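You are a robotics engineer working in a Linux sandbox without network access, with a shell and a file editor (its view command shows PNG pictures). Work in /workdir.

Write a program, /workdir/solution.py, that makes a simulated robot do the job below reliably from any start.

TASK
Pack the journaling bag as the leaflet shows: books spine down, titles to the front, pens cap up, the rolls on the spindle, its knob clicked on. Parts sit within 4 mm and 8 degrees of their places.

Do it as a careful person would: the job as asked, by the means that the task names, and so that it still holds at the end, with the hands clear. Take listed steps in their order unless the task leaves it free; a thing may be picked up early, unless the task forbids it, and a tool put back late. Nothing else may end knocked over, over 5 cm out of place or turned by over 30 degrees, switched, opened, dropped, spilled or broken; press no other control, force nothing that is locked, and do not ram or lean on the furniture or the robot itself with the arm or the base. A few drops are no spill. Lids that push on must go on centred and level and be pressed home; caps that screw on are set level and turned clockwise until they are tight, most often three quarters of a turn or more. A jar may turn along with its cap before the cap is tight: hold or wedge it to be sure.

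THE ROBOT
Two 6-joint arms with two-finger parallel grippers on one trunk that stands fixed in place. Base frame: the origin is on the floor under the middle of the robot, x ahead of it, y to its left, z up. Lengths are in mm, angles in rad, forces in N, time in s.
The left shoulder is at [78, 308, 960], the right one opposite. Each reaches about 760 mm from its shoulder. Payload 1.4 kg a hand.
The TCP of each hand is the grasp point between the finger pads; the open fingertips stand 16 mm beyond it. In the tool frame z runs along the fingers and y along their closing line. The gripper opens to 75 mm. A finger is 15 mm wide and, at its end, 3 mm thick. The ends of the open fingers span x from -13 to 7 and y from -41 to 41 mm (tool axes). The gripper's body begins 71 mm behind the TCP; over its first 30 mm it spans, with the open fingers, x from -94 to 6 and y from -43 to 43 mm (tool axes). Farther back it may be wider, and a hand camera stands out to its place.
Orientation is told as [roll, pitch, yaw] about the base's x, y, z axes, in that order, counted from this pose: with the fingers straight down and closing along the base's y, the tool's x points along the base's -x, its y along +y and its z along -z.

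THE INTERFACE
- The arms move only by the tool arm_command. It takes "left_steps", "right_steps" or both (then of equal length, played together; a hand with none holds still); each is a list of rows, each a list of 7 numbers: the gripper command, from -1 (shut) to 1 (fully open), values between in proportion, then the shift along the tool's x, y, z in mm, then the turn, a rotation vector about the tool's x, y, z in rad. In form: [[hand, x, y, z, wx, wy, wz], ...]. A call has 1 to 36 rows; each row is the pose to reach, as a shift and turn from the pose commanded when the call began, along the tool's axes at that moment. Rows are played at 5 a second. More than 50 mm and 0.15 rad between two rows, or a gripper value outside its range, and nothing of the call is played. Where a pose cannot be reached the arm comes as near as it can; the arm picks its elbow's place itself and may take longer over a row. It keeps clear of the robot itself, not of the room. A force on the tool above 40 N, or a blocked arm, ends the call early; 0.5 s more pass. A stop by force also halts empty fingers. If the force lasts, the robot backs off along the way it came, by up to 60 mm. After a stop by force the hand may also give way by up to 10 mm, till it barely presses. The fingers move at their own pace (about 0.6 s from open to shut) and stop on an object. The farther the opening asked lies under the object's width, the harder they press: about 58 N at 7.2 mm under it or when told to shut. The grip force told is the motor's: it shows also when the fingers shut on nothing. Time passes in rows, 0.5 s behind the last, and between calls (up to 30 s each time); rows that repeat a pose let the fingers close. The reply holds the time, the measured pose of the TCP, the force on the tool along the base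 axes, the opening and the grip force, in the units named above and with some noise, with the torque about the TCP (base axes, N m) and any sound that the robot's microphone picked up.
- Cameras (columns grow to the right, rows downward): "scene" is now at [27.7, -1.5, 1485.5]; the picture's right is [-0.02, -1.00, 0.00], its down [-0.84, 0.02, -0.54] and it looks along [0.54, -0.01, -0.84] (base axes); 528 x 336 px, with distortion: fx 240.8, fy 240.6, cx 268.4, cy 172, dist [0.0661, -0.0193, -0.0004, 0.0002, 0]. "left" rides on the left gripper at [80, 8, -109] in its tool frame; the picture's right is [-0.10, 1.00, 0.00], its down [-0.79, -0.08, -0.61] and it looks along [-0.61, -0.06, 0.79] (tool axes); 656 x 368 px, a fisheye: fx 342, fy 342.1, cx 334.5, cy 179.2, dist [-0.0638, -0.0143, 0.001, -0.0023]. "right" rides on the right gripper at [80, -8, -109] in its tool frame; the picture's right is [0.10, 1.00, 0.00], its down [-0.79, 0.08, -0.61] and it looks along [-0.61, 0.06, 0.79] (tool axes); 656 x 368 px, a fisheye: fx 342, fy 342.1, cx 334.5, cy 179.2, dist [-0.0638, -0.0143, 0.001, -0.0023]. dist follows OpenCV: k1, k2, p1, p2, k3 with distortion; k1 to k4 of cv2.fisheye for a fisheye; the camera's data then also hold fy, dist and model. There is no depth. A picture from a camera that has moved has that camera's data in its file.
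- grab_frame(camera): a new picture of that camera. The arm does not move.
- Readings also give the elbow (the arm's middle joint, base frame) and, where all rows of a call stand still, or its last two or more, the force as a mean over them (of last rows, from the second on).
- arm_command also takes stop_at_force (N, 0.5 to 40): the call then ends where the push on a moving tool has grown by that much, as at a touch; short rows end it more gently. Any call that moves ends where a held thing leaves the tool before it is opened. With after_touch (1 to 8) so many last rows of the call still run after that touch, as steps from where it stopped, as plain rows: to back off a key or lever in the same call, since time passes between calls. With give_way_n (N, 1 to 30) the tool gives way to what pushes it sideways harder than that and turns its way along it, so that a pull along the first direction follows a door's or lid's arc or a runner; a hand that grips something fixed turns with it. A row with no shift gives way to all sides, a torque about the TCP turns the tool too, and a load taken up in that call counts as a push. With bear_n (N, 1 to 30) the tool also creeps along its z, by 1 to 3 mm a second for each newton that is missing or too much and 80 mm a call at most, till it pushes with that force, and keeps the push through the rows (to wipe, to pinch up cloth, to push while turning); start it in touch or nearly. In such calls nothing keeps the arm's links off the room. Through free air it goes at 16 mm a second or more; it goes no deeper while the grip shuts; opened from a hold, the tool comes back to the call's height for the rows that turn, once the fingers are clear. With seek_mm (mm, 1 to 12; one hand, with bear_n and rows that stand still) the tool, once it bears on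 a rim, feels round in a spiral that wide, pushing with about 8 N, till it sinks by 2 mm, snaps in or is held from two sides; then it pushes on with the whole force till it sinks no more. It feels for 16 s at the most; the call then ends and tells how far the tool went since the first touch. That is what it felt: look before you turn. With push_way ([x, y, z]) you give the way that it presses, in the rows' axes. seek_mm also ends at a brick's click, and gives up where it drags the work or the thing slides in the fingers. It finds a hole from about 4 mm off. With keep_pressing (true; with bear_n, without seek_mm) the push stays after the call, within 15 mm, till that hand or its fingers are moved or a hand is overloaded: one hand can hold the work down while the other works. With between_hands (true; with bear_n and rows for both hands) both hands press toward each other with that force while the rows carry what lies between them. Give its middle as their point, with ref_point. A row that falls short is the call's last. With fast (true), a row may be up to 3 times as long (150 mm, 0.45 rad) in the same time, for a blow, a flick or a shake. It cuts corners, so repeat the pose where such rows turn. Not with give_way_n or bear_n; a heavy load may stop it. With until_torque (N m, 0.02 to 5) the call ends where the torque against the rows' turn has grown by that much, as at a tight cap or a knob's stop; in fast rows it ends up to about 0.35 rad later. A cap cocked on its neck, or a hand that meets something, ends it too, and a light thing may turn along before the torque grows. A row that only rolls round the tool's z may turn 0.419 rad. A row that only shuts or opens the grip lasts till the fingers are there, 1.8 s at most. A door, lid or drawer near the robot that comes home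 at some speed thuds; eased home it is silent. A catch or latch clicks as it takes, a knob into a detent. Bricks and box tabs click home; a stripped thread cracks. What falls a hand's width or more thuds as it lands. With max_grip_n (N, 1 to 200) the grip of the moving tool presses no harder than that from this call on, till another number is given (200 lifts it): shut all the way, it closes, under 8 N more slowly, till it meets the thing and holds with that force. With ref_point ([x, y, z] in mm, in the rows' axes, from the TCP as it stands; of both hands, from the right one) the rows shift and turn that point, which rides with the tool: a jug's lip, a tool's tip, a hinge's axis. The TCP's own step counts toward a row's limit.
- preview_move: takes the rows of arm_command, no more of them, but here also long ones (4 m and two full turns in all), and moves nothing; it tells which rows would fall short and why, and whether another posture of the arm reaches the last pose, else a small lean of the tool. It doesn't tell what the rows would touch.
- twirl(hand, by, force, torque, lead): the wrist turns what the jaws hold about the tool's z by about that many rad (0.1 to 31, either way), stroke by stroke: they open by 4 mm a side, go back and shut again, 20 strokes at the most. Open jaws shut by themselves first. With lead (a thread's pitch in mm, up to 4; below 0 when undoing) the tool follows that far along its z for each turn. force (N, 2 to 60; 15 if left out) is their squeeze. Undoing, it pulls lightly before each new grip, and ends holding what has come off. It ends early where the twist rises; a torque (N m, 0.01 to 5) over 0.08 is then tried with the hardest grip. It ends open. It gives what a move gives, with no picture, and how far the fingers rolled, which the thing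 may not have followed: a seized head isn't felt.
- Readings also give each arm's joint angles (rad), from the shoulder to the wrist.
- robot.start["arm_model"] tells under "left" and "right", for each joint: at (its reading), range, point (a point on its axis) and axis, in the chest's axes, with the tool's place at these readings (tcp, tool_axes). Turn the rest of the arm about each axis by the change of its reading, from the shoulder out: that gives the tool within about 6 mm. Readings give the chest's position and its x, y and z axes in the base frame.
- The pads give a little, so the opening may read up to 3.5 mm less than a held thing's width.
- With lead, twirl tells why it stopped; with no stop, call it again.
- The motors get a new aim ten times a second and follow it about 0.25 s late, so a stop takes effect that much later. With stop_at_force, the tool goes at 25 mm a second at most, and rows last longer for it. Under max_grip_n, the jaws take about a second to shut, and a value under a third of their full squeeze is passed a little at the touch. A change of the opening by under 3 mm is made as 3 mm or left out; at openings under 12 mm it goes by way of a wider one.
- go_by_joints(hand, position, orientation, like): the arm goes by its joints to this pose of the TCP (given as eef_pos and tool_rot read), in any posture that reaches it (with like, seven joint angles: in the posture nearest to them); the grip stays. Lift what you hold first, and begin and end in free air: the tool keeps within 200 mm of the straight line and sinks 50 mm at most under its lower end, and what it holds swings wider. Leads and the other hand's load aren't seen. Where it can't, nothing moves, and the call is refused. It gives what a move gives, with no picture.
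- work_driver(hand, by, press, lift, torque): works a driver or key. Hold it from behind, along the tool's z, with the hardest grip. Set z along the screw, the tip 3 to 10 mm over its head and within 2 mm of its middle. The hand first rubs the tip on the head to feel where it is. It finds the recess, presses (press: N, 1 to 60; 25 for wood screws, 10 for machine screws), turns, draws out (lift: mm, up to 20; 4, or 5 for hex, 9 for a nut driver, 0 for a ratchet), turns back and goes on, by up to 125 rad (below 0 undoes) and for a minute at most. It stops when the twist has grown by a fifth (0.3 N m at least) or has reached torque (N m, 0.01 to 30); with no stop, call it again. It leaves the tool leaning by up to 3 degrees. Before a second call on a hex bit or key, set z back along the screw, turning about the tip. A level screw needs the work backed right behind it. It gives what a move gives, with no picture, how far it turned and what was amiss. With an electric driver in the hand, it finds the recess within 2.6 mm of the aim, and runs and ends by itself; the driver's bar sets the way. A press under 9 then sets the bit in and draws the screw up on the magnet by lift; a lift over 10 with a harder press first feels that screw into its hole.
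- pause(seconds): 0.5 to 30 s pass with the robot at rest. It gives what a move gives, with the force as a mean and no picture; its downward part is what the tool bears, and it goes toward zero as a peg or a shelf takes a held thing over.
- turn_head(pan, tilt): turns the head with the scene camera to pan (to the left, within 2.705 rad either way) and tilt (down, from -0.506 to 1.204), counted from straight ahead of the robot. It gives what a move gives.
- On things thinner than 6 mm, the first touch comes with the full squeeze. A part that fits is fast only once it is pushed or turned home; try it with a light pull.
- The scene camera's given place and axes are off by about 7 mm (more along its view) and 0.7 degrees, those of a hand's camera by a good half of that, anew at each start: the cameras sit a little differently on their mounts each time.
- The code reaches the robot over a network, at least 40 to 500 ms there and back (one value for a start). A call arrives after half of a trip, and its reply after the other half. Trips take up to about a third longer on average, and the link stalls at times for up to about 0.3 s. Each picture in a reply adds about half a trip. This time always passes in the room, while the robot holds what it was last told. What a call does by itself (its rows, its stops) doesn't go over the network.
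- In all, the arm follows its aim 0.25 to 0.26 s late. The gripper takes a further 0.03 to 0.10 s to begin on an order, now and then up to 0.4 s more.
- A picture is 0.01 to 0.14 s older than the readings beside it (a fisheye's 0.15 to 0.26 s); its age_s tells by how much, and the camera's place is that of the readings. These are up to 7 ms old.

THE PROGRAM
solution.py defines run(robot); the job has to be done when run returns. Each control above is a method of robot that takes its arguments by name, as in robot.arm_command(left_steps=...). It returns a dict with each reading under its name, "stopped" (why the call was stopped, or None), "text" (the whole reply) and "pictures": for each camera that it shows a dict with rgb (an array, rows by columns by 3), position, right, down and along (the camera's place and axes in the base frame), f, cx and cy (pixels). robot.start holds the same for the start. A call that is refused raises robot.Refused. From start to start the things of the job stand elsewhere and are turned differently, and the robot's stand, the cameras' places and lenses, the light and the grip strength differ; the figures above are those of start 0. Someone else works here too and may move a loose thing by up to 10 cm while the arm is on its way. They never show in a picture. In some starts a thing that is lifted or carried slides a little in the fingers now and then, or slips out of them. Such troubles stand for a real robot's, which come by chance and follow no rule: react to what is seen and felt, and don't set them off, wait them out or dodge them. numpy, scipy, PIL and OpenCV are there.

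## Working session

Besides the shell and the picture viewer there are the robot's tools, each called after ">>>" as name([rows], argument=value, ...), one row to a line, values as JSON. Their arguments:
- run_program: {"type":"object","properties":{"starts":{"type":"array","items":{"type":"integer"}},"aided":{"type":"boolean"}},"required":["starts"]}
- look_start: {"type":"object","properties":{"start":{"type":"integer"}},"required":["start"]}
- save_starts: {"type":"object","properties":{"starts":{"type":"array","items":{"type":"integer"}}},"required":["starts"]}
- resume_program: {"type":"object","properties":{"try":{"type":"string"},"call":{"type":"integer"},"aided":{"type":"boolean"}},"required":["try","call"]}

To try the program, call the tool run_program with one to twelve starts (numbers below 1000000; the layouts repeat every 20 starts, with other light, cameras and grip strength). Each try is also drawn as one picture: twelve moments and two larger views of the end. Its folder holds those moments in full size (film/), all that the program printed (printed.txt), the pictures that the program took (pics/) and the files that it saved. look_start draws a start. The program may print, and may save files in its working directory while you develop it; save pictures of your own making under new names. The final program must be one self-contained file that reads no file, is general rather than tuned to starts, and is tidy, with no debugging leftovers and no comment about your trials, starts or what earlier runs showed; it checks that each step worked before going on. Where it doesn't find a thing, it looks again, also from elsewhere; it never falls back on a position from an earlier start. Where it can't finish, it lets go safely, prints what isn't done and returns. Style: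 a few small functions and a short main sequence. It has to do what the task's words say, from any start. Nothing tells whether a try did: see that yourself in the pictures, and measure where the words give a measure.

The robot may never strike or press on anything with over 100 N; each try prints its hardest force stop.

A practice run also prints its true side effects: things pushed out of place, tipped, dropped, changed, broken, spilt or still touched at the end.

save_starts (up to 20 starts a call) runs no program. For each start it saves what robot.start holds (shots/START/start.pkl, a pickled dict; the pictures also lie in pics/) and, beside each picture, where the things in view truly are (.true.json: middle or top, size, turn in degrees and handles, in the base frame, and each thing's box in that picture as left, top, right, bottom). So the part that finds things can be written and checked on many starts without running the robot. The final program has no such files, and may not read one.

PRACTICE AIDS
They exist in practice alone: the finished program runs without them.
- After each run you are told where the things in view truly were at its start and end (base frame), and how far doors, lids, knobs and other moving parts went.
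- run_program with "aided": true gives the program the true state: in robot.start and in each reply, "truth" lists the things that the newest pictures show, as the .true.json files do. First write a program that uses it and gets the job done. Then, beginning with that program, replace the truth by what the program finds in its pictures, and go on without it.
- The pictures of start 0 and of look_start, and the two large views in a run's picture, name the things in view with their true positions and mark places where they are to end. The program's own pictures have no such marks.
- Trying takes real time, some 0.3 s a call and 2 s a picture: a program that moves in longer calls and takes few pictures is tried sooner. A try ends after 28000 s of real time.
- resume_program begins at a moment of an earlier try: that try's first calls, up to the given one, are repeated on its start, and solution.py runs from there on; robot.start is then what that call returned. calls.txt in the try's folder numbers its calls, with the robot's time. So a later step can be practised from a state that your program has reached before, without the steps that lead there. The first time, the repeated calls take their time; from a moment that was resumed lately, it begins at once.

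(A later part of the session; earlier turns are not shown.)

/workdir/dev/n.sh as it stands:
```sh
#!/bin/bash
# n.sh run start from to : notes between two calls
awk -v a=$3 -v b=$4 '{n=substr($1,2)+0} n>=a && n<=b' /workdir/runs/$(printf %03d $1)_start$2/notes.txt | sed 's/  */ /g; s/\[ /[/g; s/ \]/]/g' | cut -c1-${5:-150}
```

View /workdir/runs/020_start68/film.png

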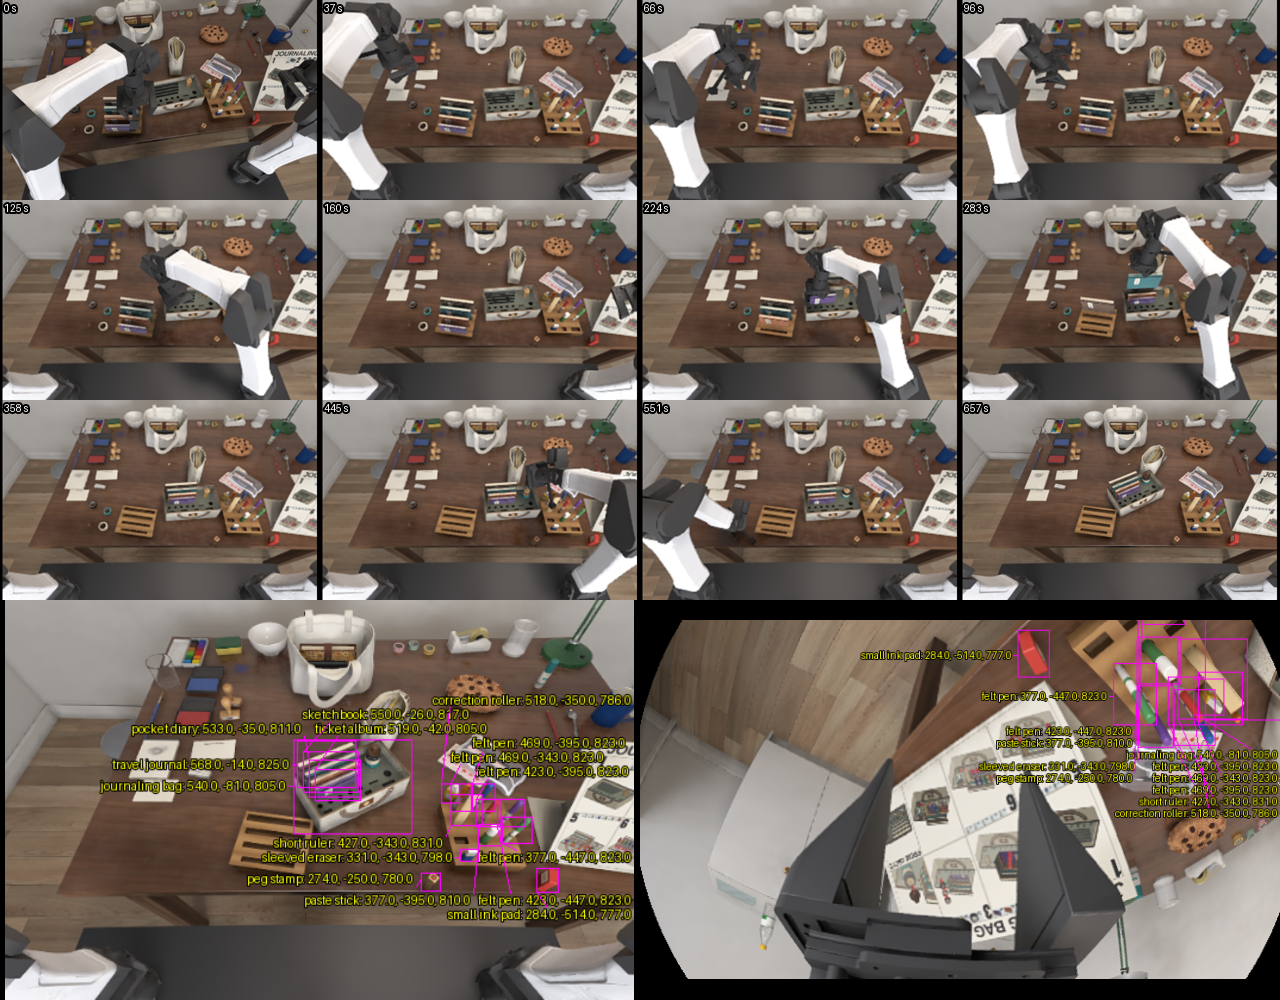

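```bash
cd /workdir/dev; ./n.sh 20 60 222 250 170 | grep -v retrace; echo ...;  ./n.sh 20 60 368 422 150 | grep -v retrace
```

```text
[224] look r bag:0.60/1097/0.9 rack:0.48/1507/0.7 black :0.62/657/2.0 knob:0.50/99/0.4
[224] taken 41.1 [1.4 -0. 0.4 -0. -0. -0.2]
[224] insertion cost 0.8 gap 5
[226] look r bag:0.54/2106/2.0 rack:0.65/352/0.3 black :0.57/646/0.7 correc:0.50/238/0.1
[228] look r bag:0.57/2155/0.9 rack:0.63/256/0.4 black :0.56/639/0.4 correc:0.48/250/0.1
[228] hover [0. -0.] [-0. 0.] xyz [1.3 1.1 13.5] deg [0.4 -0.4 0.1] F [2.2 0.4 0.4]
[229] push [0. -0. -2. 1. 0. 0. -1.5] xyz [-0.7 -1.1 -3.7] deg [-0.1 0.1 -0.1] F [2.8 0.7 2.5]
[230] look r bag:0.56/2372/1.5 rack:0.65/183/0.2 black :0.61/661/0.7 correc:0.51/263/0.3
[231] push [0. 0. -9. 0. 0. 0. -4.] xyz [-0.1 -0.7 -16.7] deg [-0.1 0.1 -0.2] F [-2.4 0.8 1.8]
[231] ENTER black roll True (0.18, 4.5, 1.5, 0.45, 0.0, 0.0)
[232] slide -10 [0. -0.1 -11.5] [0.3 0.2 -1.2]
[232] SINK black roll True xyz [0.1 -0. -11.5] deg [0.2 -0.1 -0.1] F [0.3 0.2 -1.2]
[235] look r bag:0.53/2018/1.0 rack:0.69/368/0.2 black :0.73/641/1.5 correc:0.50/218/0.1
[235] PACKED black roll [0.7 -1. -0.1] [0.5 0.]
[235] ===== knob
[235] PLAN knob left 5.1 w17 [-0. 0. 24.8] [0. -0. -1.] rack [60. -38.5]
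[238] look l knob:0.34/241/1.5
[240] look l knob:0.37/269/1.3
[243] look l knob:0.34>0.40/266/4.3
[243] taken 16.8 [1.2 0.2 1.4 -0. 0.4 -0.1]
[243] insertion cost 0.4 gap 0
[245] look l bag:0.58/773/1.1 rack:0.49/1437/0.4 knob:0.26>0.43/385/7.4
[246] slide -5 [-1.4 -1.4 5.1] [-0.3 0.1 6.5]
[247] slide -12 [-1.5 -1.6 4.7] [0. -0.5 8.9]
[248] slide -20 [-1. -1.6 4.4] [0.2 -0.4 11.4]
[248] SINK knob False xyz [-0.9 -1.8 4.4] deg [-0.7 0.1 0.] F [0.2 -0.4 11.4]
[249] slide 19.384416175317824 [-1.2 0.7 16.9] [0.3 0.5 -0.7]
[250] slide -5 [1.5 1.4 5.3] [0.4 0.2 6.1]
...
[368] slide 19.020814240557797 [-0.1 0.1 18.7] [-0.4 0.4 -0.3]
[368] MISHAP the knob does not go in
[369] slide 80 [-0.5 0.3 78.4] [0.2 0.1 -0.7]
[375] look r bag:0.52/347/2.4 rack:0.70/1580/7.8 correc:0.42/146/0.7
[375] insertion cost 2.0 gap 0
[375] insertion cost 2.0 gap 0
[375] insertion cost 2.0 gap 0
[375] insertion cost 2.1 gap 0
[375] insertion cost 2.0 gap 0
[375] insertion cost 2.0 gap 0
[375] insertion cost 2.5 gap 0
[375] insertion cost 2.0 gap 0
[375] insertion cost 2.2 gap 0
[375] insertion cost 5.4 gap 0
[379] look l rack:0.72/1744/0.7 knob:0.39/331/0.5
[380] slide -5 [-0. 0.2 4.7] [0.2 1.4 7.5]
[381] slide -12 [0.1 0.1 4.4] [-0.8 0.9 8.6]
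[382] slide -20 [0.1 -0.3 3.9] [0.5 1.7 12.9]
[382] SINK knob True xyz [0.1 -0.4 3.9] deg [-0.3 -0.1 0.1] F [0.5 1.7 12.9]
[385] look l rack:0.72/1648/0.6 knob:0.26/427/3.2
[385] MISHAP the knob is not where it was
[386] slide 80 [-0.1 -0.9 79.8] [-0.7 0. 0.5]
[388] look l bag:0.58/1287/1.4 rack:0.72/1925/0.3 knob:0.26>0.29/343/4.4 correc:0.40>0.50/95/1.8
[390] look l rack:0.43/1111/1.9 knob:0.31/306/3.9
[393] look l bag:0.68/553/1.3 rack:0.74/2138/1.3 knob:0.36/273/2.9
[393] PLAN knob right 1.9 w17 [-2.4 -4.2 23.1] [0.3 0.5 -0.8] bag [85. 32.]
[397] look r rack:0.65/1542/0.9 knob:0.33/351/2.1
[399] look r rack:0.62/1818/2.0 knob:0.33>0.47/352/4.5
[402] look r rack:0.59/1916/1.0 knob:0.43/331/1.5
[405] look r rack:0.64/1793/0.4 knob:0.43/293/2.7
[405] taken 16.3 [-0.2 0.1 -2.4 0.1 0.7 0.3]
[405] insertion cost 0.4 gap 0
[407] look r bag:0.53/566/1.8 block:0.53/100/0.5 knob:0.42/258/3.1 peg st:0.44/115/0.3
[409] look r bag:0.52/758/0.5 block:0.45/101/0.8 knob:0.39/248/1.8 peg st:0.45/158/0.8
[409] hover [-2.1 2.1] [-8. 8.] xyz [1.1 1.7 9.] deg [-8.3 -8.2 -0.2] F [-1.8 -1.6 -1.]
[410] push [-2.1 2.1 -2. 1. 0. 0. -3.] xyz [-2.1 2.9 -0.8] deg [-7.8 -8. -0.2] F [-1.1 0.7 4.2]
[411] push [0. 0. -2. 1. 0.6 -0.6 -3.] xyz [-1.2 2.6 -0.7] deg [-7.7 -8.2 -0.1] F [1.1 0.7 4.7]
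[412] push [0. 0. -9. 0. 0. 0. -4.] xyz [-1.2 3. -1.4] deg [0.8 -0.1 -0.] F [-0.3 -0.2 8.8]
[412] ENTER knob False (0.1, 3.0, 3.0, 0.9, 0.0, 0.0)
[413] slide 13.648511301508279 [-0.3 0.1 14.3] [1.9 0.3 -0.4]
[415] look r bag:0.55/748/0.6 block:0.57/207/0.5 knob:0.33>0.38/193/2.6 peg st:0.49/137/0.1
[415] hover [3.2 3.2] [8. 8.] xyz [2.3 3.5 9.6] deg [-8.5 8.4 -0.1] F [-2.8 -0.8 -1.]
[416] push [3.2 3.2 -2. 1. 0. 0. -5.] xyz [3.8 3.4 -1.6] deg [-8.3 7.9 0.] F [-0.1 -0.9 5.6]
[417] push [0. 0. -2. 1. -3.2 -3.2 -5.] xyz [-1.1 -0.3 -2.4] deg [-8.4 8.2 0.3] F [3.1 -1.6 8.8]
[418] push [0. 0. -9. 0. 0. 0. -4.] xyz [0.1 -3.3 -8.3] deg [-0.9 0.3 0.2] F [0. -0.4 4.]
[418] ENTER knob True (0.1, 4.5, 5.0, 4.5, 1.75, 0.0)
[419] slide -35 [-1.4 -1.5 -10.4] [-7.3 1.4 13.1]
[420] TEXT heard: snap
[420] slide -47 [-1.4 -1.5 -12.5] [-10.2 0.9 16.4]
[421] slide -14 [-1.8 -0.6 -8.7] [-2. -1. -3.7]
[421] CLICK True xyz [0.4 -1.9 -8.6] deg [0. -0.5 -0.1] F [-2. -1. -3.7]
```

```bash
cd /workdir/dev; ./n.sh 20 67 238 382 130 | grep -v -E "retrace|appraise" | sed 's/ leafle[^ ]*//; s/ block:[^ ]*//; s/ peg st:[^ ]*//; s/ correc:[^ ]*//;s/ ink pa:[^ ]*//' | head -120
```

```text
[238] slide -10 [0.9 -0.4 -11.6] [0.8 0.5 -1.4]
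[238] SINK black roll True xyz [-0.2 -0.9 -11.6] deg [0.3 0.1 -0.] F [0.8 0.5 -1.4]
[241] look r bag:0.42/844/0.7 black :0.71/638/1.3 i
[241] PACKED black roll [-0.4 -0.2 -0.] [0.6 -0.2]
[241] ===== knob
[241] PLAN knob right 2.7 w17 [-4.5 -4.5 21.7] [0.6 0.6 -0.6] bag [85. 32.]
[243] look r rack:0.43/1024/2.1 knob:0.28>0.35/135/1.9
[243] MISHAP the knob is not where it was
[244] slide 80 [-0.8 1.1 74.8] [-1.1 0.2 0.1]
[248] look l bag:0.60/127/4.4 rack:0.50/1157/2.2 knob:0.35/161/2.1
[248] PLAN knob right 2.7 w17 [-4.5 -4.5 21.7] [0.6 0.6 -0.6] bag [85. 32.]
[252] look r rack:0.40/1056/0.7 knob:0.32>0.37/141/3.6
[254] look r rack:0.58/217/1.1 knob:0.36>0.39/103/5.7
[257] look r rack:0.25>0.29/1096/3.6 knob:0.40/104/1.5
[260] look r rack:0.26/1233/0.7 knob:0.41/101/0.6
[261] MISHAP the grip on the knob has failed
[263] slide 80 [-1.5 -0.9 73.3] [2.5 2.8 -1.1]
[267] look l bag:0.44>0.55/748/2.7 rack:0.52/1318/1.5 knob:0.31/165/2.3
[267] PLAN knob right 2.6 w17 [-4.5 -4.5 21.7] [0.6 0.6 -0.6] bag [85. 32.]
[271] look r rack:0.39/1103/0.5 knob:0.33>0.38/140/3.4
[273] look r rack:0.58/235/1.0 knob:0.35/119/5.4
[276] look r rack:0.28/1089/3.4 knob:0.39/113/0.4
[279] look r rack:0.62/318/0.6 knob:0.35/109/0.2
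[282] look r rack:0.27/1323/1.9 knob:0.26>0.36/121/4.0
[282] taken 16.3 [-0.8 -0.2 1.9 0. 0.8 0.]
[282] insertion cost 0.4 gap 0
[284] look r bag:0.52/376/0.8 knob:0.38>0.42/249/4.8
[286] look r bag:0.56/656/0.2 knob:0.39/233/3.0
[286] hover [3. -0.] [11.3 -0.] xyz [4.5 0.1 10.5] deg [0.2 11.1 -0.3] F [-0.9 0.3 -0.8]
[287] push [3. -0. -2. 1. 0. 0. -3.] xyz [4. -1.6 -2.3] deg [-0.1 11.2 -0.1] F [-0.5 0.7 4.]
[288] push [0. 0. -2. 1. -0.9 0. -3.] xyz [2.9 -1.1 -2.4] deg [0.1 11.4 -0.5] F [-0.9 -0.6 5.2]
[289] push [0. 0. -9. 0. 0. 0. -4.] xyz [3. -0. -2.2] deg [0.5 -0.6 -0.5] F [-1.6 -1.3 7.4]
[289] ENTER knob False (0.18, 3.0, 3.0, 0.9, 1.05, 0.0)
[290] slide 12.781330795906797 [-0.1 -3.6 14.8] [0.4 -0.6 -1.]
[292] look r bag:0.53/669/0.5 knob:0.41/232/2.4
[292] hover [2.1 2.1] [8. 8.] xyz [-0.5 3.1 10.7] deg [-7.9 8.4 0.3] F [-2. 0. 1.2]
[293] push [2.1 2.1 -2. 1. 0. 0. -1.5] xyz [1.8 1.4 -1.1] deg [-8.4 8.2 0.3] F [-0.2 0.3 3.1]
[294] push [0. 0. -2. 1. -0.3 -0.3 -1.5] xyz [2.6 1.4 -1.3] deg [-8. 8.1 -0.] F [1.1 -0.5 3.6]
[295] push [0. 0. -9. 0. 0. 0. -4.] xyz [1.7 2.2 -2.3] deg [0.6 -0.4 -0.3] F [-1. -1.5 8.3]
[295] ENTER knob False (0.14, 3.0, 1.5, 0.45, 0.52, 0.0)
[296] slide 12.73634699995057 [0.3 -0.4 15.5] [-0.2 0. -1.4]
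[298] look r bag:0.54/618/0.6 knob:0.44/236/2.3
[298] hover [0. 3.] [0. 11.3] xyz [-3.7 3.3 9.4] deg [-11.2 0.2 0.5] F [0.9 0. 0.]
[299] push [0. 3. -2. 1. 0. 0. -5.] xyz [0.2 2.4 -2.1] deg [-11.3 0.3 -0.1] F [-0.4 0.1 6.7]
[300] push [0. 0. -2. 1. -0. -3. -5.] xyz [1.7 -0. -2.5] deg [-11.9 -0.2 0.] F [2.6 1.1 8.5]
[301] push [0. 0. -9. 0. 0. 0. -4.] xyz [1.8 1. -1.6] deg [0.7 -0.2 -0.3] F [0. 0.2 5.5]
[301] ENTER knob False (0.18, 3.0, 5.0, 3.0, 0.0, 0.0)
[302] slide 13.417850714387896 [-0.5 -1.2 15.3] [0.3 -0.1 -1.4]
[304] look r bag:0.55/662/0.4 knob:0.38/234/1.4
[304] hover [4.5 -0.] [11.3 -0.] xyz [1.5 0.9 12.4] deg [-0.3 11.7 0.3] F [1.7 0. -1.1]
[305] push [4.5 -0. -2. 1. 0. 0. -5.] xyz [5.7 -2.2 -3.] deg [-0.4 11.5 -0.1] F [1.1 -0.8 6.9]
[306] push [0. 0. -2. 1. -2.9 0.9 -5.] xyz [3.8 -1.2 -3.2] deg [-0. 11.7 -0.4] F [-1. -2.5 7.]
[307] push [0. 0. -9. 0. 0. 0. -4.] xyz [4.8 1. -2.7] deg [0.5 -0.8 -0.6] F [-0.8 -0.7 7.5]
[307] ENTER knob True (0.14, 4.5, 5.0, 3.0, 0.0, 1.0)
[308] slide -35 [9.1 -5.4 -3.7] [-5.5 -0.1 11.3]
[309] slide -47 [16.9 -5.9 -9.] [-4.3 -1.6 10.3]
[310] slide -59 [23.6 -4.8 -17.4] [-2.7 0.1 10.2]
[311] slide -71 [27. -6.1 -18.6] [-4.8 -0.5 16.1]
[312] slide -83 [28.1 -5.2 -19.3] [-9.1 -1.1 23.8]
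[313] slide -95 [28.9 -3.7 -24.5] [-11.5 -2.4 31.8]
[314] slide -14 [9.2 -0.9 -10.2] [3.2 -0.1 -1.5]
[315] slide 1.9056325862951553 [0.1 -3. 2.3] [0.2 -0.4 -1.3]
[316] slide -12.094367413704845 [2.1 -3.1 -6.6] [-0.4 0.3 2.]
[316] CLICK False xyz [3.8 1.5 -6.6] deg [0.9 -0.4 -0.6] F [-0.4 0.3 2.]
[317] slide 12 [-0.9 -3.7 11.] [0. -0.1 -1.9]
[319] look r bag:0.18>0.52/574/7.7 knob:0.26>0.28/233/2.2
[319] hover [0. 3.] [0. 11.3] xyz [1.8 15.1 7.8] deg [-11.7 0.2 3.1] F [-2. -0.4 0.1]
[320] push [0. 3. -2. 1. 0. 0. -5.] xyz [1.5 1.4 -3.8] deg [-11.5 0.3 -0.2] F [-0.8 -0.9 6.5]
[321] push [0. 0. -2. 1. -2.4 -3.8 -5.] xyz [0.3 -1.9 -5.] deg [-11.8 -0.2 -0.1] F [4.7 -1.3 6.2]
[322] push [0. 0. -9. 0. 0. 0. -4.] xyz [2.4 0.7 -6.9] deg [0.7 0. -0.4] F [0.9 -0.5 3.]
[322] ENTER knob True (0.14, 3.0, 5.0, 4.5, 0.75, 1.0)
[323] slide -35 [3.6 -2.5 -9.4] [-8.8 2.6 12.2]
[324] slide -47 [11.9 -2.9 -10.6] [-8.4 1.9 13.8]
[325] slide -59 [20.4 -3.3 -12.1] [-9.7 1.4 15.3]
[326] slide -71 [24.6 -4.1 -12.2] [-12.6 1.5 18.]
[327] slide -83 [33. -1.4 -14.1] [-8.2 -1. 21.6]
[328] slide -95 [32.4 -1.2 -19.1] [-11.7 -0.9 29.6]
[329] STOPPED stopped in row 6 (right hand): the force on the tool passed its limit at 40 N (the readings are from after the stop)
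[330] slide -14 [18.2 0.5 -6.5] [4. -1. -1.5]
[331] slide 5.6655158949542965 [7.5 -2.7 0.7] [0.7 -0.5 0.1]
[332] slide -8.334484105045703 [11.3 -3.3 -5.3] [0.4 -0.2 2.2]
[332] CLICK False xyz [5.4 11.2 -5.3] deg [2.6 0.9 -0.9] F [0.4 -0.2 2.2]
[333] slide 12 [1.2 -4.6 3.3] [0.4 -0.9 -0.6]
[335] look r bag:0.36>0.40/601/6.3 knob:0.30/251/1.9
[335] hover [-0. -4.5] [-0. -11.3] xyz [1.3 -2.8 3.8] deg [13.2 -1.5 0.] F [2.7 0.1 0.6]
[336] push [-0. -4.5 -2. 1. 0. 0. -5.] xyz [1. -1.9 -0.3] deg [12.4 -0.3 -0.1] F [0. -0.8 6.1]
[337] push [0. 0. -2. 1. 0. 1.5 -5.] xyz [2.1 1.1 -0.1] deg [11.7 -0.4 -0.6] F [-0.7 -1.7 6.5]
[338] push [0. 0. -9. 0. 0. 0. -4.] xyz [3.8 7.3 -6.1] deg [1.8 -0.6 -0.5] F [0.6 0.6 6.3]
[338] ENTER knob True (0.1, 4.5, 5.0, 1.5, 0.0, 0.0)
[339] slide -35 [8.4 -5.8 -7.7] [-8.9 0.8 12.9]
[340] slide -47 [9. -4.9 -9.] [-10.5 1.7 16.7]
[341] slide -59 [22.4 -5.3 -7.2] [-8.8 -0.3 17.1]
[342] slide -71 [31. -5.2 -6.] [-9.5 0.3 19.9]
[343] slide -83 [31.6 -5.5 -10.5] [-12. -0.2 25.]
[344] slide -95 [32. -5.3 -12.1] [-17.1 0. 30.8]
[345] slide -14 [9.3 -1.5 -5.5] [1.1 -0.5 0.4]
[346] slide 6.642192429301986 [0. -4.5 3.8] [0.4 -0.2 -1.1]
[347] slide -7.357807570698014 [5.2 -4.9 0.2] [-0.5 -0.7 3.1]
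[347] CLICK False xyz [6.2 4.5 0.3] deg [1.8 -0.6 -1.1] F [-0.5 -0.7 3.1]
[348] slide 15.282320178723126 [-0. -4.3 12.5] [0.7 -0.7 -1.2]
[348] MISHAP the knob does not go in
[349] slide 80 [-0.5 -0.2 76.1] [0.4 0. -1.1]
[355] look l bag:0.49/2073/5.8
[355] insertion cost 0.7 gap 5
[359] look r bag:0.54/467/0.8 knob:0.33>0.37/198/3.6
[361] look r bag:0.48/529/0.3 knob:0.35>0.42/221/2.0
[361] hover [4.5 -0.] [11.3 -0.] xyz [4.1 1.4 12.] deg [0.4 11.4 -0.2] F [0.6 -0.1 -1.4]
[362] push [4.5 -0. -2. 1. 0. 0. -5.] xyz [4.2 -0.5 -5.2] deg [-0.4 11.4 0.1] F [-1. -0.9 5.1]
[363] push [0. 0. -2. 1. -1.5 0. -5.] xyz [4.6 -0.8 -5.4] deg [-0. 11.5 -0.7] F [1.1 -1.2 6.3]
[364] push [0. 0. -9. 0. 0. 0. -4.] xyz [4.4 0.8 -5.1] deg [0.9 -0.6 -1.2] F [-0.4 -1.4 6.4]
[364] ENTER knob True (0.14, 4.5, 5.0, 1.5, 0.75, 0.0)
[365] slide -35 [8.2 -5.5 -6.6] [-4.5 -1. 9.9]
[366] slide -47 [10.2 -4.6 -7.1] [-8.8 0.1 18.7]
[367] slide -59 [12. -2.4 -8.6] [-11.6 -2.2 27.5]
[368] slide -71 [13.9 1.5 -12.5] [-14.3 -3.2 34.2]
[369] slide -14 [7.7 3.6 -3.6] [1.7 -0.8 -0.4]
[370] slide 8.483768322216065 [-1.1 -2.1 7.7] [0.2 0.6 -1.9]
[371] slide -5.516231677783935 [0.4 -1.1 -3.7] [-0.3 0.2 2.]
[371] CLICK False xyz [1.3 0.2 -3.7] deg [0.2 -0.2 -0.5] F [-0.3 0.2 2.]
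[372] slide 12 [0.2 -2.3 12.1] [0.6 0.1 -1.2]
```

```bash
cd /workdir; wc -l src/*.py; cat src/p1_geometry.py src/p2_solids.py src/p3_things.py
```

```text
  120 src/p1_geometry.py
  132 src/p2_solids.py
  139 src/p3_things.py
  153 src/p4_belief.py
  326 src/p5_vision.py
  140 src/p6_arms.py
  241 src/p7_paths.py
  281 src/p8_room.py
  373 src/p9_job.py
 1905 total
"""Pack the journaling bag as its leaflet shows.

Every thing is a small model of convex solids. The models' outlines are fitted to the camera
pictures, and one Kalman filter keeps the places of the things together with the errors of the
arms and cameras. Each part is looked at, gripped, measured in the hand, set into its place and
looked at again. Lengths are in mm, angles in rad; poses are 4 x 4 matrices.
"""
import contextlib
import functools
import itertools
from dataclasses import dataclass

import cv2
import numpy as np
from scipy import ndimage
from scipy.linalg import eigvalsh
from scipy.spatial import ConvexHull
from scipy.spatial.transform import Rotation

TABLE_Z = 750.0
DOWN = np.diag([-1.0, 1.0, -1.0, 1.0])      # the tool's axes with the fingers straight down
inverse = np.linalg.inv


# ---------------------------------------------------------------- poses and kinematics

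def shift(x=0.0, y=0.0, z=0.0):
    x, y, z = np.broadcast_arrays(x, y, z)
    pose = np.tile(np.eye(4), x.shape + (1, 1))
    pose[..., :3, 3] = np.stack([x, y, z], -1)
    return pose


def spin(axis, angle):
    """The turn about the x (0), y (1) or z (2) axis."""
    angle = np.asarray(angle, float)
    pose = np.tile(np.eye(4), angle.shape + (1, 1))
    i, j = (axis + 1) % 3, (axis + 2) % 3
    pose[..., i, i] = pose[..., j, j] = np.cos(angle)
    pose[..., j, i], pose[..., i, j] = np.sin(angle), -np.sin(angle)
    return pose


def pose_of(step):
    """The pose for a shift and a rotation vector, six numbers."""
    step = np.asarray(step, float)
    pose = shift(step[..., 0], step[..., 1], step[..., 2])
    pose[..., :3, :3] = Rotation.from_rotvec(step[..., 3:]).as_matrix()
    return pose


def step_of(pose):
    return np.concatenate([pose[..., :3, 3], Rotation.from_matrix(pose[..., :3, :3]).as_rotvec()], -1)


def apply(pose, points):
    return np.asarray(points, float) @ np.swapaxes(pose[..., :3, :3], -1, -2) + pose[..., None, :3, 3]


def skew(v):
    return np.cross(np.eye(3), np.asarray(v)[..., None, :])


def adjoint(pose):
    """Carries a small step in the pose's own frame over into the frame it is given in."""
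    turn = pose[:3, :3]
    return np.block([[turn, skew(pose[:3, 3]) @ turn], [np.zeros((3, 3)), turn]])


def unit(v):
    return v / (np.linalg.norm(v, axis=-1, keepdims=True) + 1e-12)


def heading(pose):
    return np.arctan2(pose[..., 1, 0], pose[..., 0, 0])


def on_table(x, y, yaw):
    return shift(x, y, TABLE_Z) @ spin(2, yaw)


SHOULDER, UPPER_ARM, FOREARM, WRIST = 20.0, 264.0, (245.0, 60.0), 74.0
WRIST_IN_TOOL = np.array([-44.0, 0.0, -166.3])


def arm_base(side):
    return shift(60.0, -300.0 * side, 960.0)


def link_frames(side, q):
    """Shoulder, elbow, wrist and tool frames for six joint angles; side is 1 for the right arm."""
    q = np.moveaxis(np.asarray(q, float), -1, 0)
    shoulder = arm_base(side) @ spin(2, side * q[0]) @ shift(SHOULDER) @ spin(1, q[1])
    elbow = shoulder @ shift(z=UPPER_ARM) @ spin(1, q[2] - np.pi / 2)
    wrist = elbow @ shift(FOREARM[0], 0, FOREARM[1]) @ spin(1, q[3] - np.pi / 2)
    tool = (wrist @ shift(z=-WRIST) @ spin(0, side * (np.pi / 2 - q[4])) @ spin(2, -side * q[5])
            @ DOWN @ shift(*-WRIST_IN_TOOL))
    return shoulder, elbow, wrist, tool


def forward(side, q):
    return link_frames(side, q)[-1]


def backward(side, tool):
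    """The joint angles, elbow up, for a tool pose; the elbow is straight where it is out of reach."""
    tool = inverse(arm_base(side)) @ tool
    wrist = apply(tool, [WRIST_IN_TOOL])[..., 0, :]
    azimuth = np.arctan2(wrist[..., 1], wrist[..., 0])
    turn = spin(2, -azimuth) @ tool @ DOWN
    pitch = np.arctan2(turn[..., 0, 2], turn[..., 2, 2])
    out = np.hypot(wrist[..., 0], wrist[..., 1]) - SHOULDER + WRIST * np.sin(pitch)
    up = wrist[..., 2] + WRIST * np.cos(pitch)
    fore = np.hypot(*FOREARM)
    bend = np.arccos(np.clip((out ** 2 + up ** 2 - UPPER_ARM ** 2 - fore ** 2) / (2 * UPPER_ARM * fore), -1, 1))
    shoulder = np.arctan2(out, up) - np.arctan2(fore * np.sin(bend), UPPER_ARM + fore * np.cos(bend))
    elbow = bend + np.arctan2(FOREARM[1], FOREARM[0])
    return np.stack([side * azimuth, shoulder, elbow, pitch - shoulder - elbow + np.pi,
                     np.pi / 2 + side * np.arcsin(np.clip(turn[..., 1, 2], -1, 1)),
                     -side * np.arctan2(turn[..., 1, 0], turn[..., 1, 1])], -1)


# ---------------------------------------------------------------- solids and shapes

FAR = 3000.0


def box(length, width, low, high, x=0.0, y=0.0):
    return np.array(list(itertools.product((x - length / 2, x + length / 2), (y - width / 2, y + width / 2),
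                                           (low, high))))


def drum(diameter, low, high, x=0.0, y=0.0):
    angle = np.linspace(0, 2 * np.pi, 24, endpoint=False)
    ring = np.c_[np.cos(angle), np.sin(angle)] * diameter * 0.503 + (x, y)
    return np.vstack([np.c_[ring, np.full(24, z)] for z in (low, high)])


def hull(*corner_sets):
    return np.vstack(corner_sets)


class Solid:
    """A convex body of one colour, less the convex holes that are cut out of it."""

    def __init__(self, corners, colour, *holes):
        self.colour, self.holes = np.array(colour, float), holes
        body = ConvexHull(corners)
        self.corners, self.triangles = body.points[body.vertices], body.points[body.simplices]
        self.low, self.high, self.round = corners.min(0), corners.max(0), len(self.corners) > 24
        self.centre = (self.low + self.high) / 2
        self.radius = np.linalg.norm(corners - self.centre, axis=1).max()
        self.planes, face = np.unique(body.equations.round(5) + 0.0, axis=0, return_inverse=True)
        face = face.ravel()
        i, k = np.nonzero(face[:, None] < face[body.neighbors])
        start, end = self.triangles[i, (k + 1) % 3], self.triangles[i, (k + 2) % 3]
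        counts = np.ceil(np.linalg.norm(end - start, axis=1) / 1.5).astype(int)
        edge = np.repeat(np.arange(len(i)), counts)
        share = np.concatenate([(np.arange(n) + 0.5) / n for n in counts])[:, None]
        run = (end - start)[edge]
        sides = self.planes[face[i], :3], self.planes[face[body.neighbors[i, k]], :3]
        # Each row: a point on an edge, the piece of edge it stands for, the normals of the two faces.
        self.edges = np.stack([start[edge] + share * run, run / counts[edge, None], sides[0][edge], sides[1][edge]], 1)

    def span(self, eye, rays):
        """Where rays enter and leave the body, and the normals of the faces there."""
        slope = rays @ self.planes[:, :3].T + 1e-12
        reach = -(self.planes @ np.append(eye, 1)) / slope
        enter, leave = np.where(slope < 0, reach, 0), np.where(slope > 0, reach, np.inf)
        return enter.max(1), leave.min(1), self.planes[enter.argmax(1), :3], self.planes[leave.argmin(1), :3]

    def cast(self, eye, rays):
        """Distance, colour and normal of what the rays hit."""
        depth, leave, normal, _ = self.span(eye, rays)
        colour = np.tile(self.colour, (len(rays), 1))
        for hole in self.holes:
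            near = np.flatnonzero(toward(hole, eye, rays))
            first, last, _, wall = hole.span(eye, rays[near])
            inside = (first <= depth[near]) & (depth[near] < last)
            near = near[inside]
            depth[near], colour[near], normal[near] = last[inside], hole.colour, -wall[inside]
        return np.where(depth < leave, depth, np.inf), colour, normal

    def moved(self, pose):
        return Solid(apply(pose, self.corners), self.colour, *[hole.moved(pose) for hole in self.holes])

    def outside(self, points):
        """How far points lie outside the body; less than zero within it."""
        return (points @ self.planes[:, :3].T + self.planes[:, 3]).max(1)

    def skin(self, gap):
        """Points all over the surface, about `gap` apart."""
        points = []
        for a, b, c in self.triangles:
            n = int(np.linalg.norm([a - b, b - c, c - a], axis=1).max() / gap * 1.5) + 1
            i, j = np.triu_indices(n + 1)
            points.append(a + np.outer(i, b - a) / n + np.outer(n - j, c - a) / n)
        points = np.vstack(points)
        points = points[np.unique((points / gap).round(), axis=0, return_index=True)[1]]
        for hole in self.holes:
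            points = points[hole.outside(points) > 0]
        return points


def toward(body, eye, rays):
    """Which rays pass through the sphere round a solid or shape."""
    offset = body.centre - eye
    room = offset @ offset - body.radius ** 2
    return rays @ offset > (np.sqrt(room) if room > 0 else -np.inf)


class Shape:
    """A set of solids in one frame."""

    def __init__(self, *solids):
        self.solids = solids
        corners = np.vstack([solid.corners for solid in solids])
        self.low, self.high, self.round = corners.min(0), corners.max(0), all(solid.round for solid in solids)
        self.centre = (self.low + self.high) / 2
        self.radius = np.linalg.norm(corners - self.centre, axis=1).max()
        mouths = [hole.edges[hole.edges[:, 0, 2] > hole.corners[:, 2].max() - 1e-3] for solid in solids for hole in solid.holes]
        self.edges = np.vstack([solid.edges for solid in solids] + mouths)
        self.mouth = np.arange(len(self.edges)) >= len(self.edges) - sum(map(len, mouths))

    def moved(self, pose):
        return Shape(*[solid.moved(pose) for solid in self.solids])

    def skin(self):
        return np.vstack([solid.skin(2.5) for solid in self.solids])

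    def contours(self, eye):
        """The edges that may show from a place: the solids' outlines and the mouths of their holes."""
        facing = np.einsum('nij,nj->ni', self.edges[:, 2:], eye - self.edges[:, 0]) > 0
        return self.edges[(facing[:, 0] != facing[:, 1]) | self.mouth, :2]


def cast(scene, eye, rays):
    """Distance and colour of what rays hit first: the table, or one of the scene's shapes at their poses."""
    depth = np.minimum((TABLE_Z - 2 - eye[2]) / np.minimum(rays[:, 2], -1e-6), FAR)
    colour = np.tile(TABLE_COLOUR, (len(rays), 1))
    for shape, pose in scene:
        own_eye, own_rays = (eye - pose[:3, 3]) @ pose[:3, :3], rays @ pose[:3, :3]
        passing = np.flatnonzero(toward(shape, own_eye, own_rays))
        for solid in shape.solids if len(passing) else ():
            near = passing[toward(solid, own_eye, own_rays[passing])]
            if len(near):
                distance, paint, normal = solid.cast(own_eye, own_rays[near])
                hit = distance < depth[near]
                light = 0.58 + 0.42 * np.maximum(normal[hit] @ pose[2, :3], 0)
                depth[near[hit]], colour[near[hit]] = distance[hit], paint[hit] * light[:, None]
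    return depth, colour


# ---------------------------------------------------------------- what the things look like

TABLE_COLOUR = np.array([98.0, 78.0, 67.0])
WHITE, CREAM, WOOD, LEATHER = (238, 234, 230), (228, 218, 200), (160, 118, 76), (142, 118, 94)
FELT, CANVAS, SHADE, STEEL = (98, 102, 96), (210, 202, 192), (42, 42, 40), (76, 78, 84)
DECK_Z, RIM_Z, RACK_Z, BLOCK_Z = 55.0, 83.3, 28.0, 36.0      # heights; the deck is the top of the bag's insert
SPINDLE = (85.0, 32.0)
# Cuts through a finger: z, x of its far edge, y of its inner and outer face.
FINGER = [(16, -6, 0.3, 3.3), (-9, -25, 0.3, 7.4), (-50, -64, 3.6, 24), (-63, -64, 4.6, 24)]

# name: length, thickness, height, colour, y of its slot in the bag, y of its slot in the rack
BOOKS = {'ticket album': (125, 10, 80, (140, 105, 165), -0.8, -57), 'pocket diary': (140, 12, 92, (205, 115, 65), 16.7, -19),
         'sketchbook': (148, 14, 105, (45, 120, 120), 36.0, 19), 'travel journal': (160, 16, 120, (100, 75, 65), 57.3, 57)}
ROLLS = {'teal roll': (60, 125, 128), 'cream roll': (204, 196, 178), 'black roll': (62, 60, 61)}
# name: colour, place in the block; in the bag they stand in this order from the left
PENS = {'red pen': ((185, 62, 58), (0, 23)), 'orange pen': ((198, 112, 50), (-52, 69)), 'green pen': ((85, 145, 88), (52, -23)),
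        'blue pen': ((58, 92, 168), (0, 69)), 'purple pen': ((118, 77, 155), (52, 23))}
# The bag's holes. name: x, y, depth, and the diameter or the length and width
HOLES = {**{name: (-45, book[4], 40, book[0] + 3, book[1] + 2) for name, book in BOOKS.items()},
         'eraser': (-99.8, -53.8, 22, 24, 13.8), 'correction roller': (-40, -53.8, 22, 31.8, 17.8),
         'peg stamp': (22, -53.8, 22, 19.7, 19.7), 'ink pad': (85.8, -53.8, 18, 37.8, 18.7),
         'paste stick': (101.8, -20.9, 35, 21.3), 'ruler': (52, -27.9, 45, 27.5, 5.1),
         **{name: (-110 + 30 * i, -27.9, 45, 13.5) for i, name in enumerate(PENS)}}

# The leaflet's board and foot, from their left front corner: pose, size and colour
LEAFLET = [(shift(z=1) @ spin(0, -np.pi / 6), (424, 3, 305), (300, 300, 288)), (np.eye(4), (424, 195, 2), (175, 172, 161))]


def leaflet_shape():
    return Shape(*[Solid(apply(pose, box(x, y, 0, z, x / 2, y / 2)), colour) for pose, (x, y, z), colour in LEAFLET])


def bag_shape():
    holes = [Solid((drum if len(size) == 1 else box)(*size, DECK_Z - depth, DECK_Z + 0.01, x, y), SHADE)
             for x, y, depth, *size in HOLES.values()]
    rim = [apply(shift(x, y, RIM_Z) @ spin(axis, np.pi / 2), drum(5.2, -half, half))
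           for x, y, axis, half in ((0, -72.5, 1, 132), (0, 72.5, 1, 132), (-132.5, 0, 0, 72), (132.5, 0, 0, 72))]
    return Shape(Solid(box(266, 146.4, 0, RIM_Z), CANVAS, Solid(box(261.2, 141, 3, RIM_Z + 0.01), CANVAS)),
                 Solid(box(261.2, 141, 3, DECK_Z), FELT, *holes), *[Solid(rod, LEATHER) for rod in rim],
                 Solid(hull(drum(27.6, DECK_Z, 98.3, *SPINDLE), drum(22.5, 98.3, 101, *SPINDLE)), (210, 165, 118)),
                 Solid(hull(drum(7.8, 101, 109.5, *SPINDLE), drum(5.5, 109.5, 111, *SPINDLE)), (210, 165, 118)),
                 Solid(box(44, 0.6, 40, 66, 0, -73.5), (125, 62, 32)))


def rack_shape():
    slots = [Solid(box(length + 4, width + 3, 6, RACK_Z + 0.01, 0, y), (50, 38, 25)) for length, width, _, _, _, y in BOOKS.values()]
    return Shape(Solid(box(180, 150, 0, RACK_Z), WOOD, *slots))


def block_shape():
    pockets = [drum(14.7, 6, BLOCK_Z + 0.01, *at) for _, at in PENS.values()] + [drum(22.3, 18, BLOCK_Z + 0.01, 0, -23)]
    pockets += [box(length, width, 18, BLOCK_Z + 0.01, x, y) for length, width, x, y in (
        (28, 6, -52, 23), (24, 14, -52, -69), (32, 18, -52, -23), (20, 20, 0, -69), (38, 19, 52, -69))]
    return Shape(Solid(box(160, 175, 0, BLOCK_Z), WOOD, *[Solid(pocket, (70, 55, 40)) for pocket in pockets]))


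def book_shape(length, width, height, colour):
    covers = [Solid(box(length, 1, 0, height, 0, side * (width - 1.6) / 2), colour) for side in (-1, 1)]
    pages = [Solid(box(length - 4.5, width - 2.6, low, high), CREAM) for low, high in ((2, height - 3.3), (height - 3.3, height - 3))]
    return Shape(*covers, *pages, Solid(box(length, width - 2.6, 0, 2), colour),
                 Solid(box(length + 0.4, width, height - 16, height - 11), (55, 52, 50)),
                 Solid(box(22, 0.3, height * 0.2, height * 0.76, -length * 0.22, 0.3 - width / 2), CREAM))


def roll_shape(colour):
    core = colour if sum(colour) > 400 else (190, 182, 170)
    return Shape(Solid(drum(41.2, 0, 14.7), colour, Solid(drum(33, -0.01, 14.71), core)),
                 Solid(drum(33, 0, 14.7), core, Solid(drum(30, -0.01, 14.71), (170, 162, 156))))


def pen_shape(colour):
    return Shape(Solid(drum(12, 0, 88), WHITE), Solid(drum(12.2, 61, 67), colour),
                 Solid(hull(drum(12.7, 88, 133), drum(9.5, 133, 135)), colour))


@functools.cache
def lit_knob_shape():
    """The knob as it looks from afar, where no hand shades it."""
    return Shape(Solid(drum(37, 0, 3.4), (103, 83, 71)), Solid(drum(15.6, 3.4, 20.5), (115, 89, 72)),
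                 Solid(hull(drum(15.6, 20.5, 20.6), drum(13.6, 21.9, 22)), (142, 113, 97)))


@functools.lru_cache(maxsize=8)
def gripper_shape(side, opening):
    """The fingers and the palm in the tool's axes; side is 1 for the right hand."""
    solids = [Solid(box(100, 100, -101, -70, -44), STEEL), Solid(box(86, 59, -70, -63, -37, -side * (opening / 2 - 5.5)), STEEL)]
    for way in (-1, 1):
        cuts = [[(x, way * (y + opening / 2), z) for x in (6, far) for y in faces] for z, far, *faces in FINGER]
        solids += [Solid(hull(lower, upper), STEEL) for lower, upper in zip(cuts, cuts[1:])]
    return Shape(*solids)


def part_shapes():
    shapes = {name: book_shape(*book[:4]) for name, book in BOOKS.items()}
    shapes.update({name: roll_shape(colour) for name, colour in ROLLS.items()})
    shapes.update({name: pen_shape(colour) for name, (colour, _) in PENS.items()})
    return shapes | {
        'knob': Shape(Solid(drum(36.2, 0, 3.2), (100, 80, 68)), Solid(drum(36.2, 3.2, 3.5), (84, 70, 62)),
                      Solid(hull(drum(16.7, 3.5, 10), drum(16.2, 19.5, 19.6), drum(13.8, 20.7, 20.8)), (92, 74, 64))),
        'paste stick': Shape(Solid(drum(20, 0, 12.4), WHITE), Solid(drum(19.2, 12.4, 60.2), (88, 128, 66)),
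                             Solid(hull(drum(19.7, 60.2, 84), drum(18, 84, 85)), WHITE)),
        'eraser': Shape(Solid(box(21.6, 11.6, 0, 42), (58, 78, 130)), Solid(box(20.4, 10.8, 42, 60), WHITE)),
        'correction roller': Shape(Solid(box(29, 15, 0, 51), (185, 145, 40)),
                                   Solid(hull(box(25, 11.5, 51, 52), box(8, 11.5, 71, 72)), WHITE)),
        'peg stamp': Shape(Solid(box(18, 18, 0, 59.5), (175, 135, 95)), Solid(box(18, 18, 59.5, 60), (230, 195, 155)),
                           Solid(drum(12, 60, 60.6), (165, 85, 65))),
        'ink pad': Shape(Solid(box(35.4, 16.4, 0, 54), (180, 56, 50)), Solid(box(26, 16.8, 23, 46), WHITE)),
        'ruler': Shape(Solid(box(25.6, 3.6, 0, 150), (255, 245, 200)))}


@dataclass
class Place:
    """Where a part goes in a carrier, how deep it goes in there, and in how many turns it looks the same."""
    carrier: str
    pose: np.ndarray
    depth: float
    turns: int


@functools.cache
def places():
    """The parts' places, in the order of the leaflet's steps."""
    alike = dict.fromkeys([*PENS, 'paste stick'], 24) | {'correction roller': 2, 'ink pad': 2, 'peg stamp': 4}
    sunk = [(name, Place('bag', shift(x, y, DECK_Z - depth), depth, alike.get(name, 1))) for name, (x, y, depth, *_) in HOLES.items()]
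    stacked = [(name, Place('bag', shift(*SPINDLE, DECK_Z + 15 * i), 45 - 15 * i, 24)) for i, name in enumerate(ROLLS)]
    return dict(sunk[:len(BOOKS)] + stacked + [('knob', Place('bag', shift(*SPINDLE, 101), 10, 24))] + sunk[len(BOOKS):])


@functools.cache
def homes():
    """Where the parts that come in the rack or the block stand in it."""
    spots = {name: ('rack', 0, book[5], RACK_Z, 22) for name, book in BOOKS.items()}
    spots |= {name: ('block', *at, BLOCK_Z, 30) for name, (_, at) in PENS.items()}
    spots |= {'ruler': ('block', -52, 23, BLOCK_Z, 30), 'paste stick': ('block', 0, -23, BLOCK_Z, 18),
              'eraser': ('block', -52, -69, BLOCK_Z, 18)}
    return {name: Place(carrier, shift(x, y, top - depth), depth, places()[name].turns)
            for name, (carrier, x, y, top, depth) in spots.items()}
```

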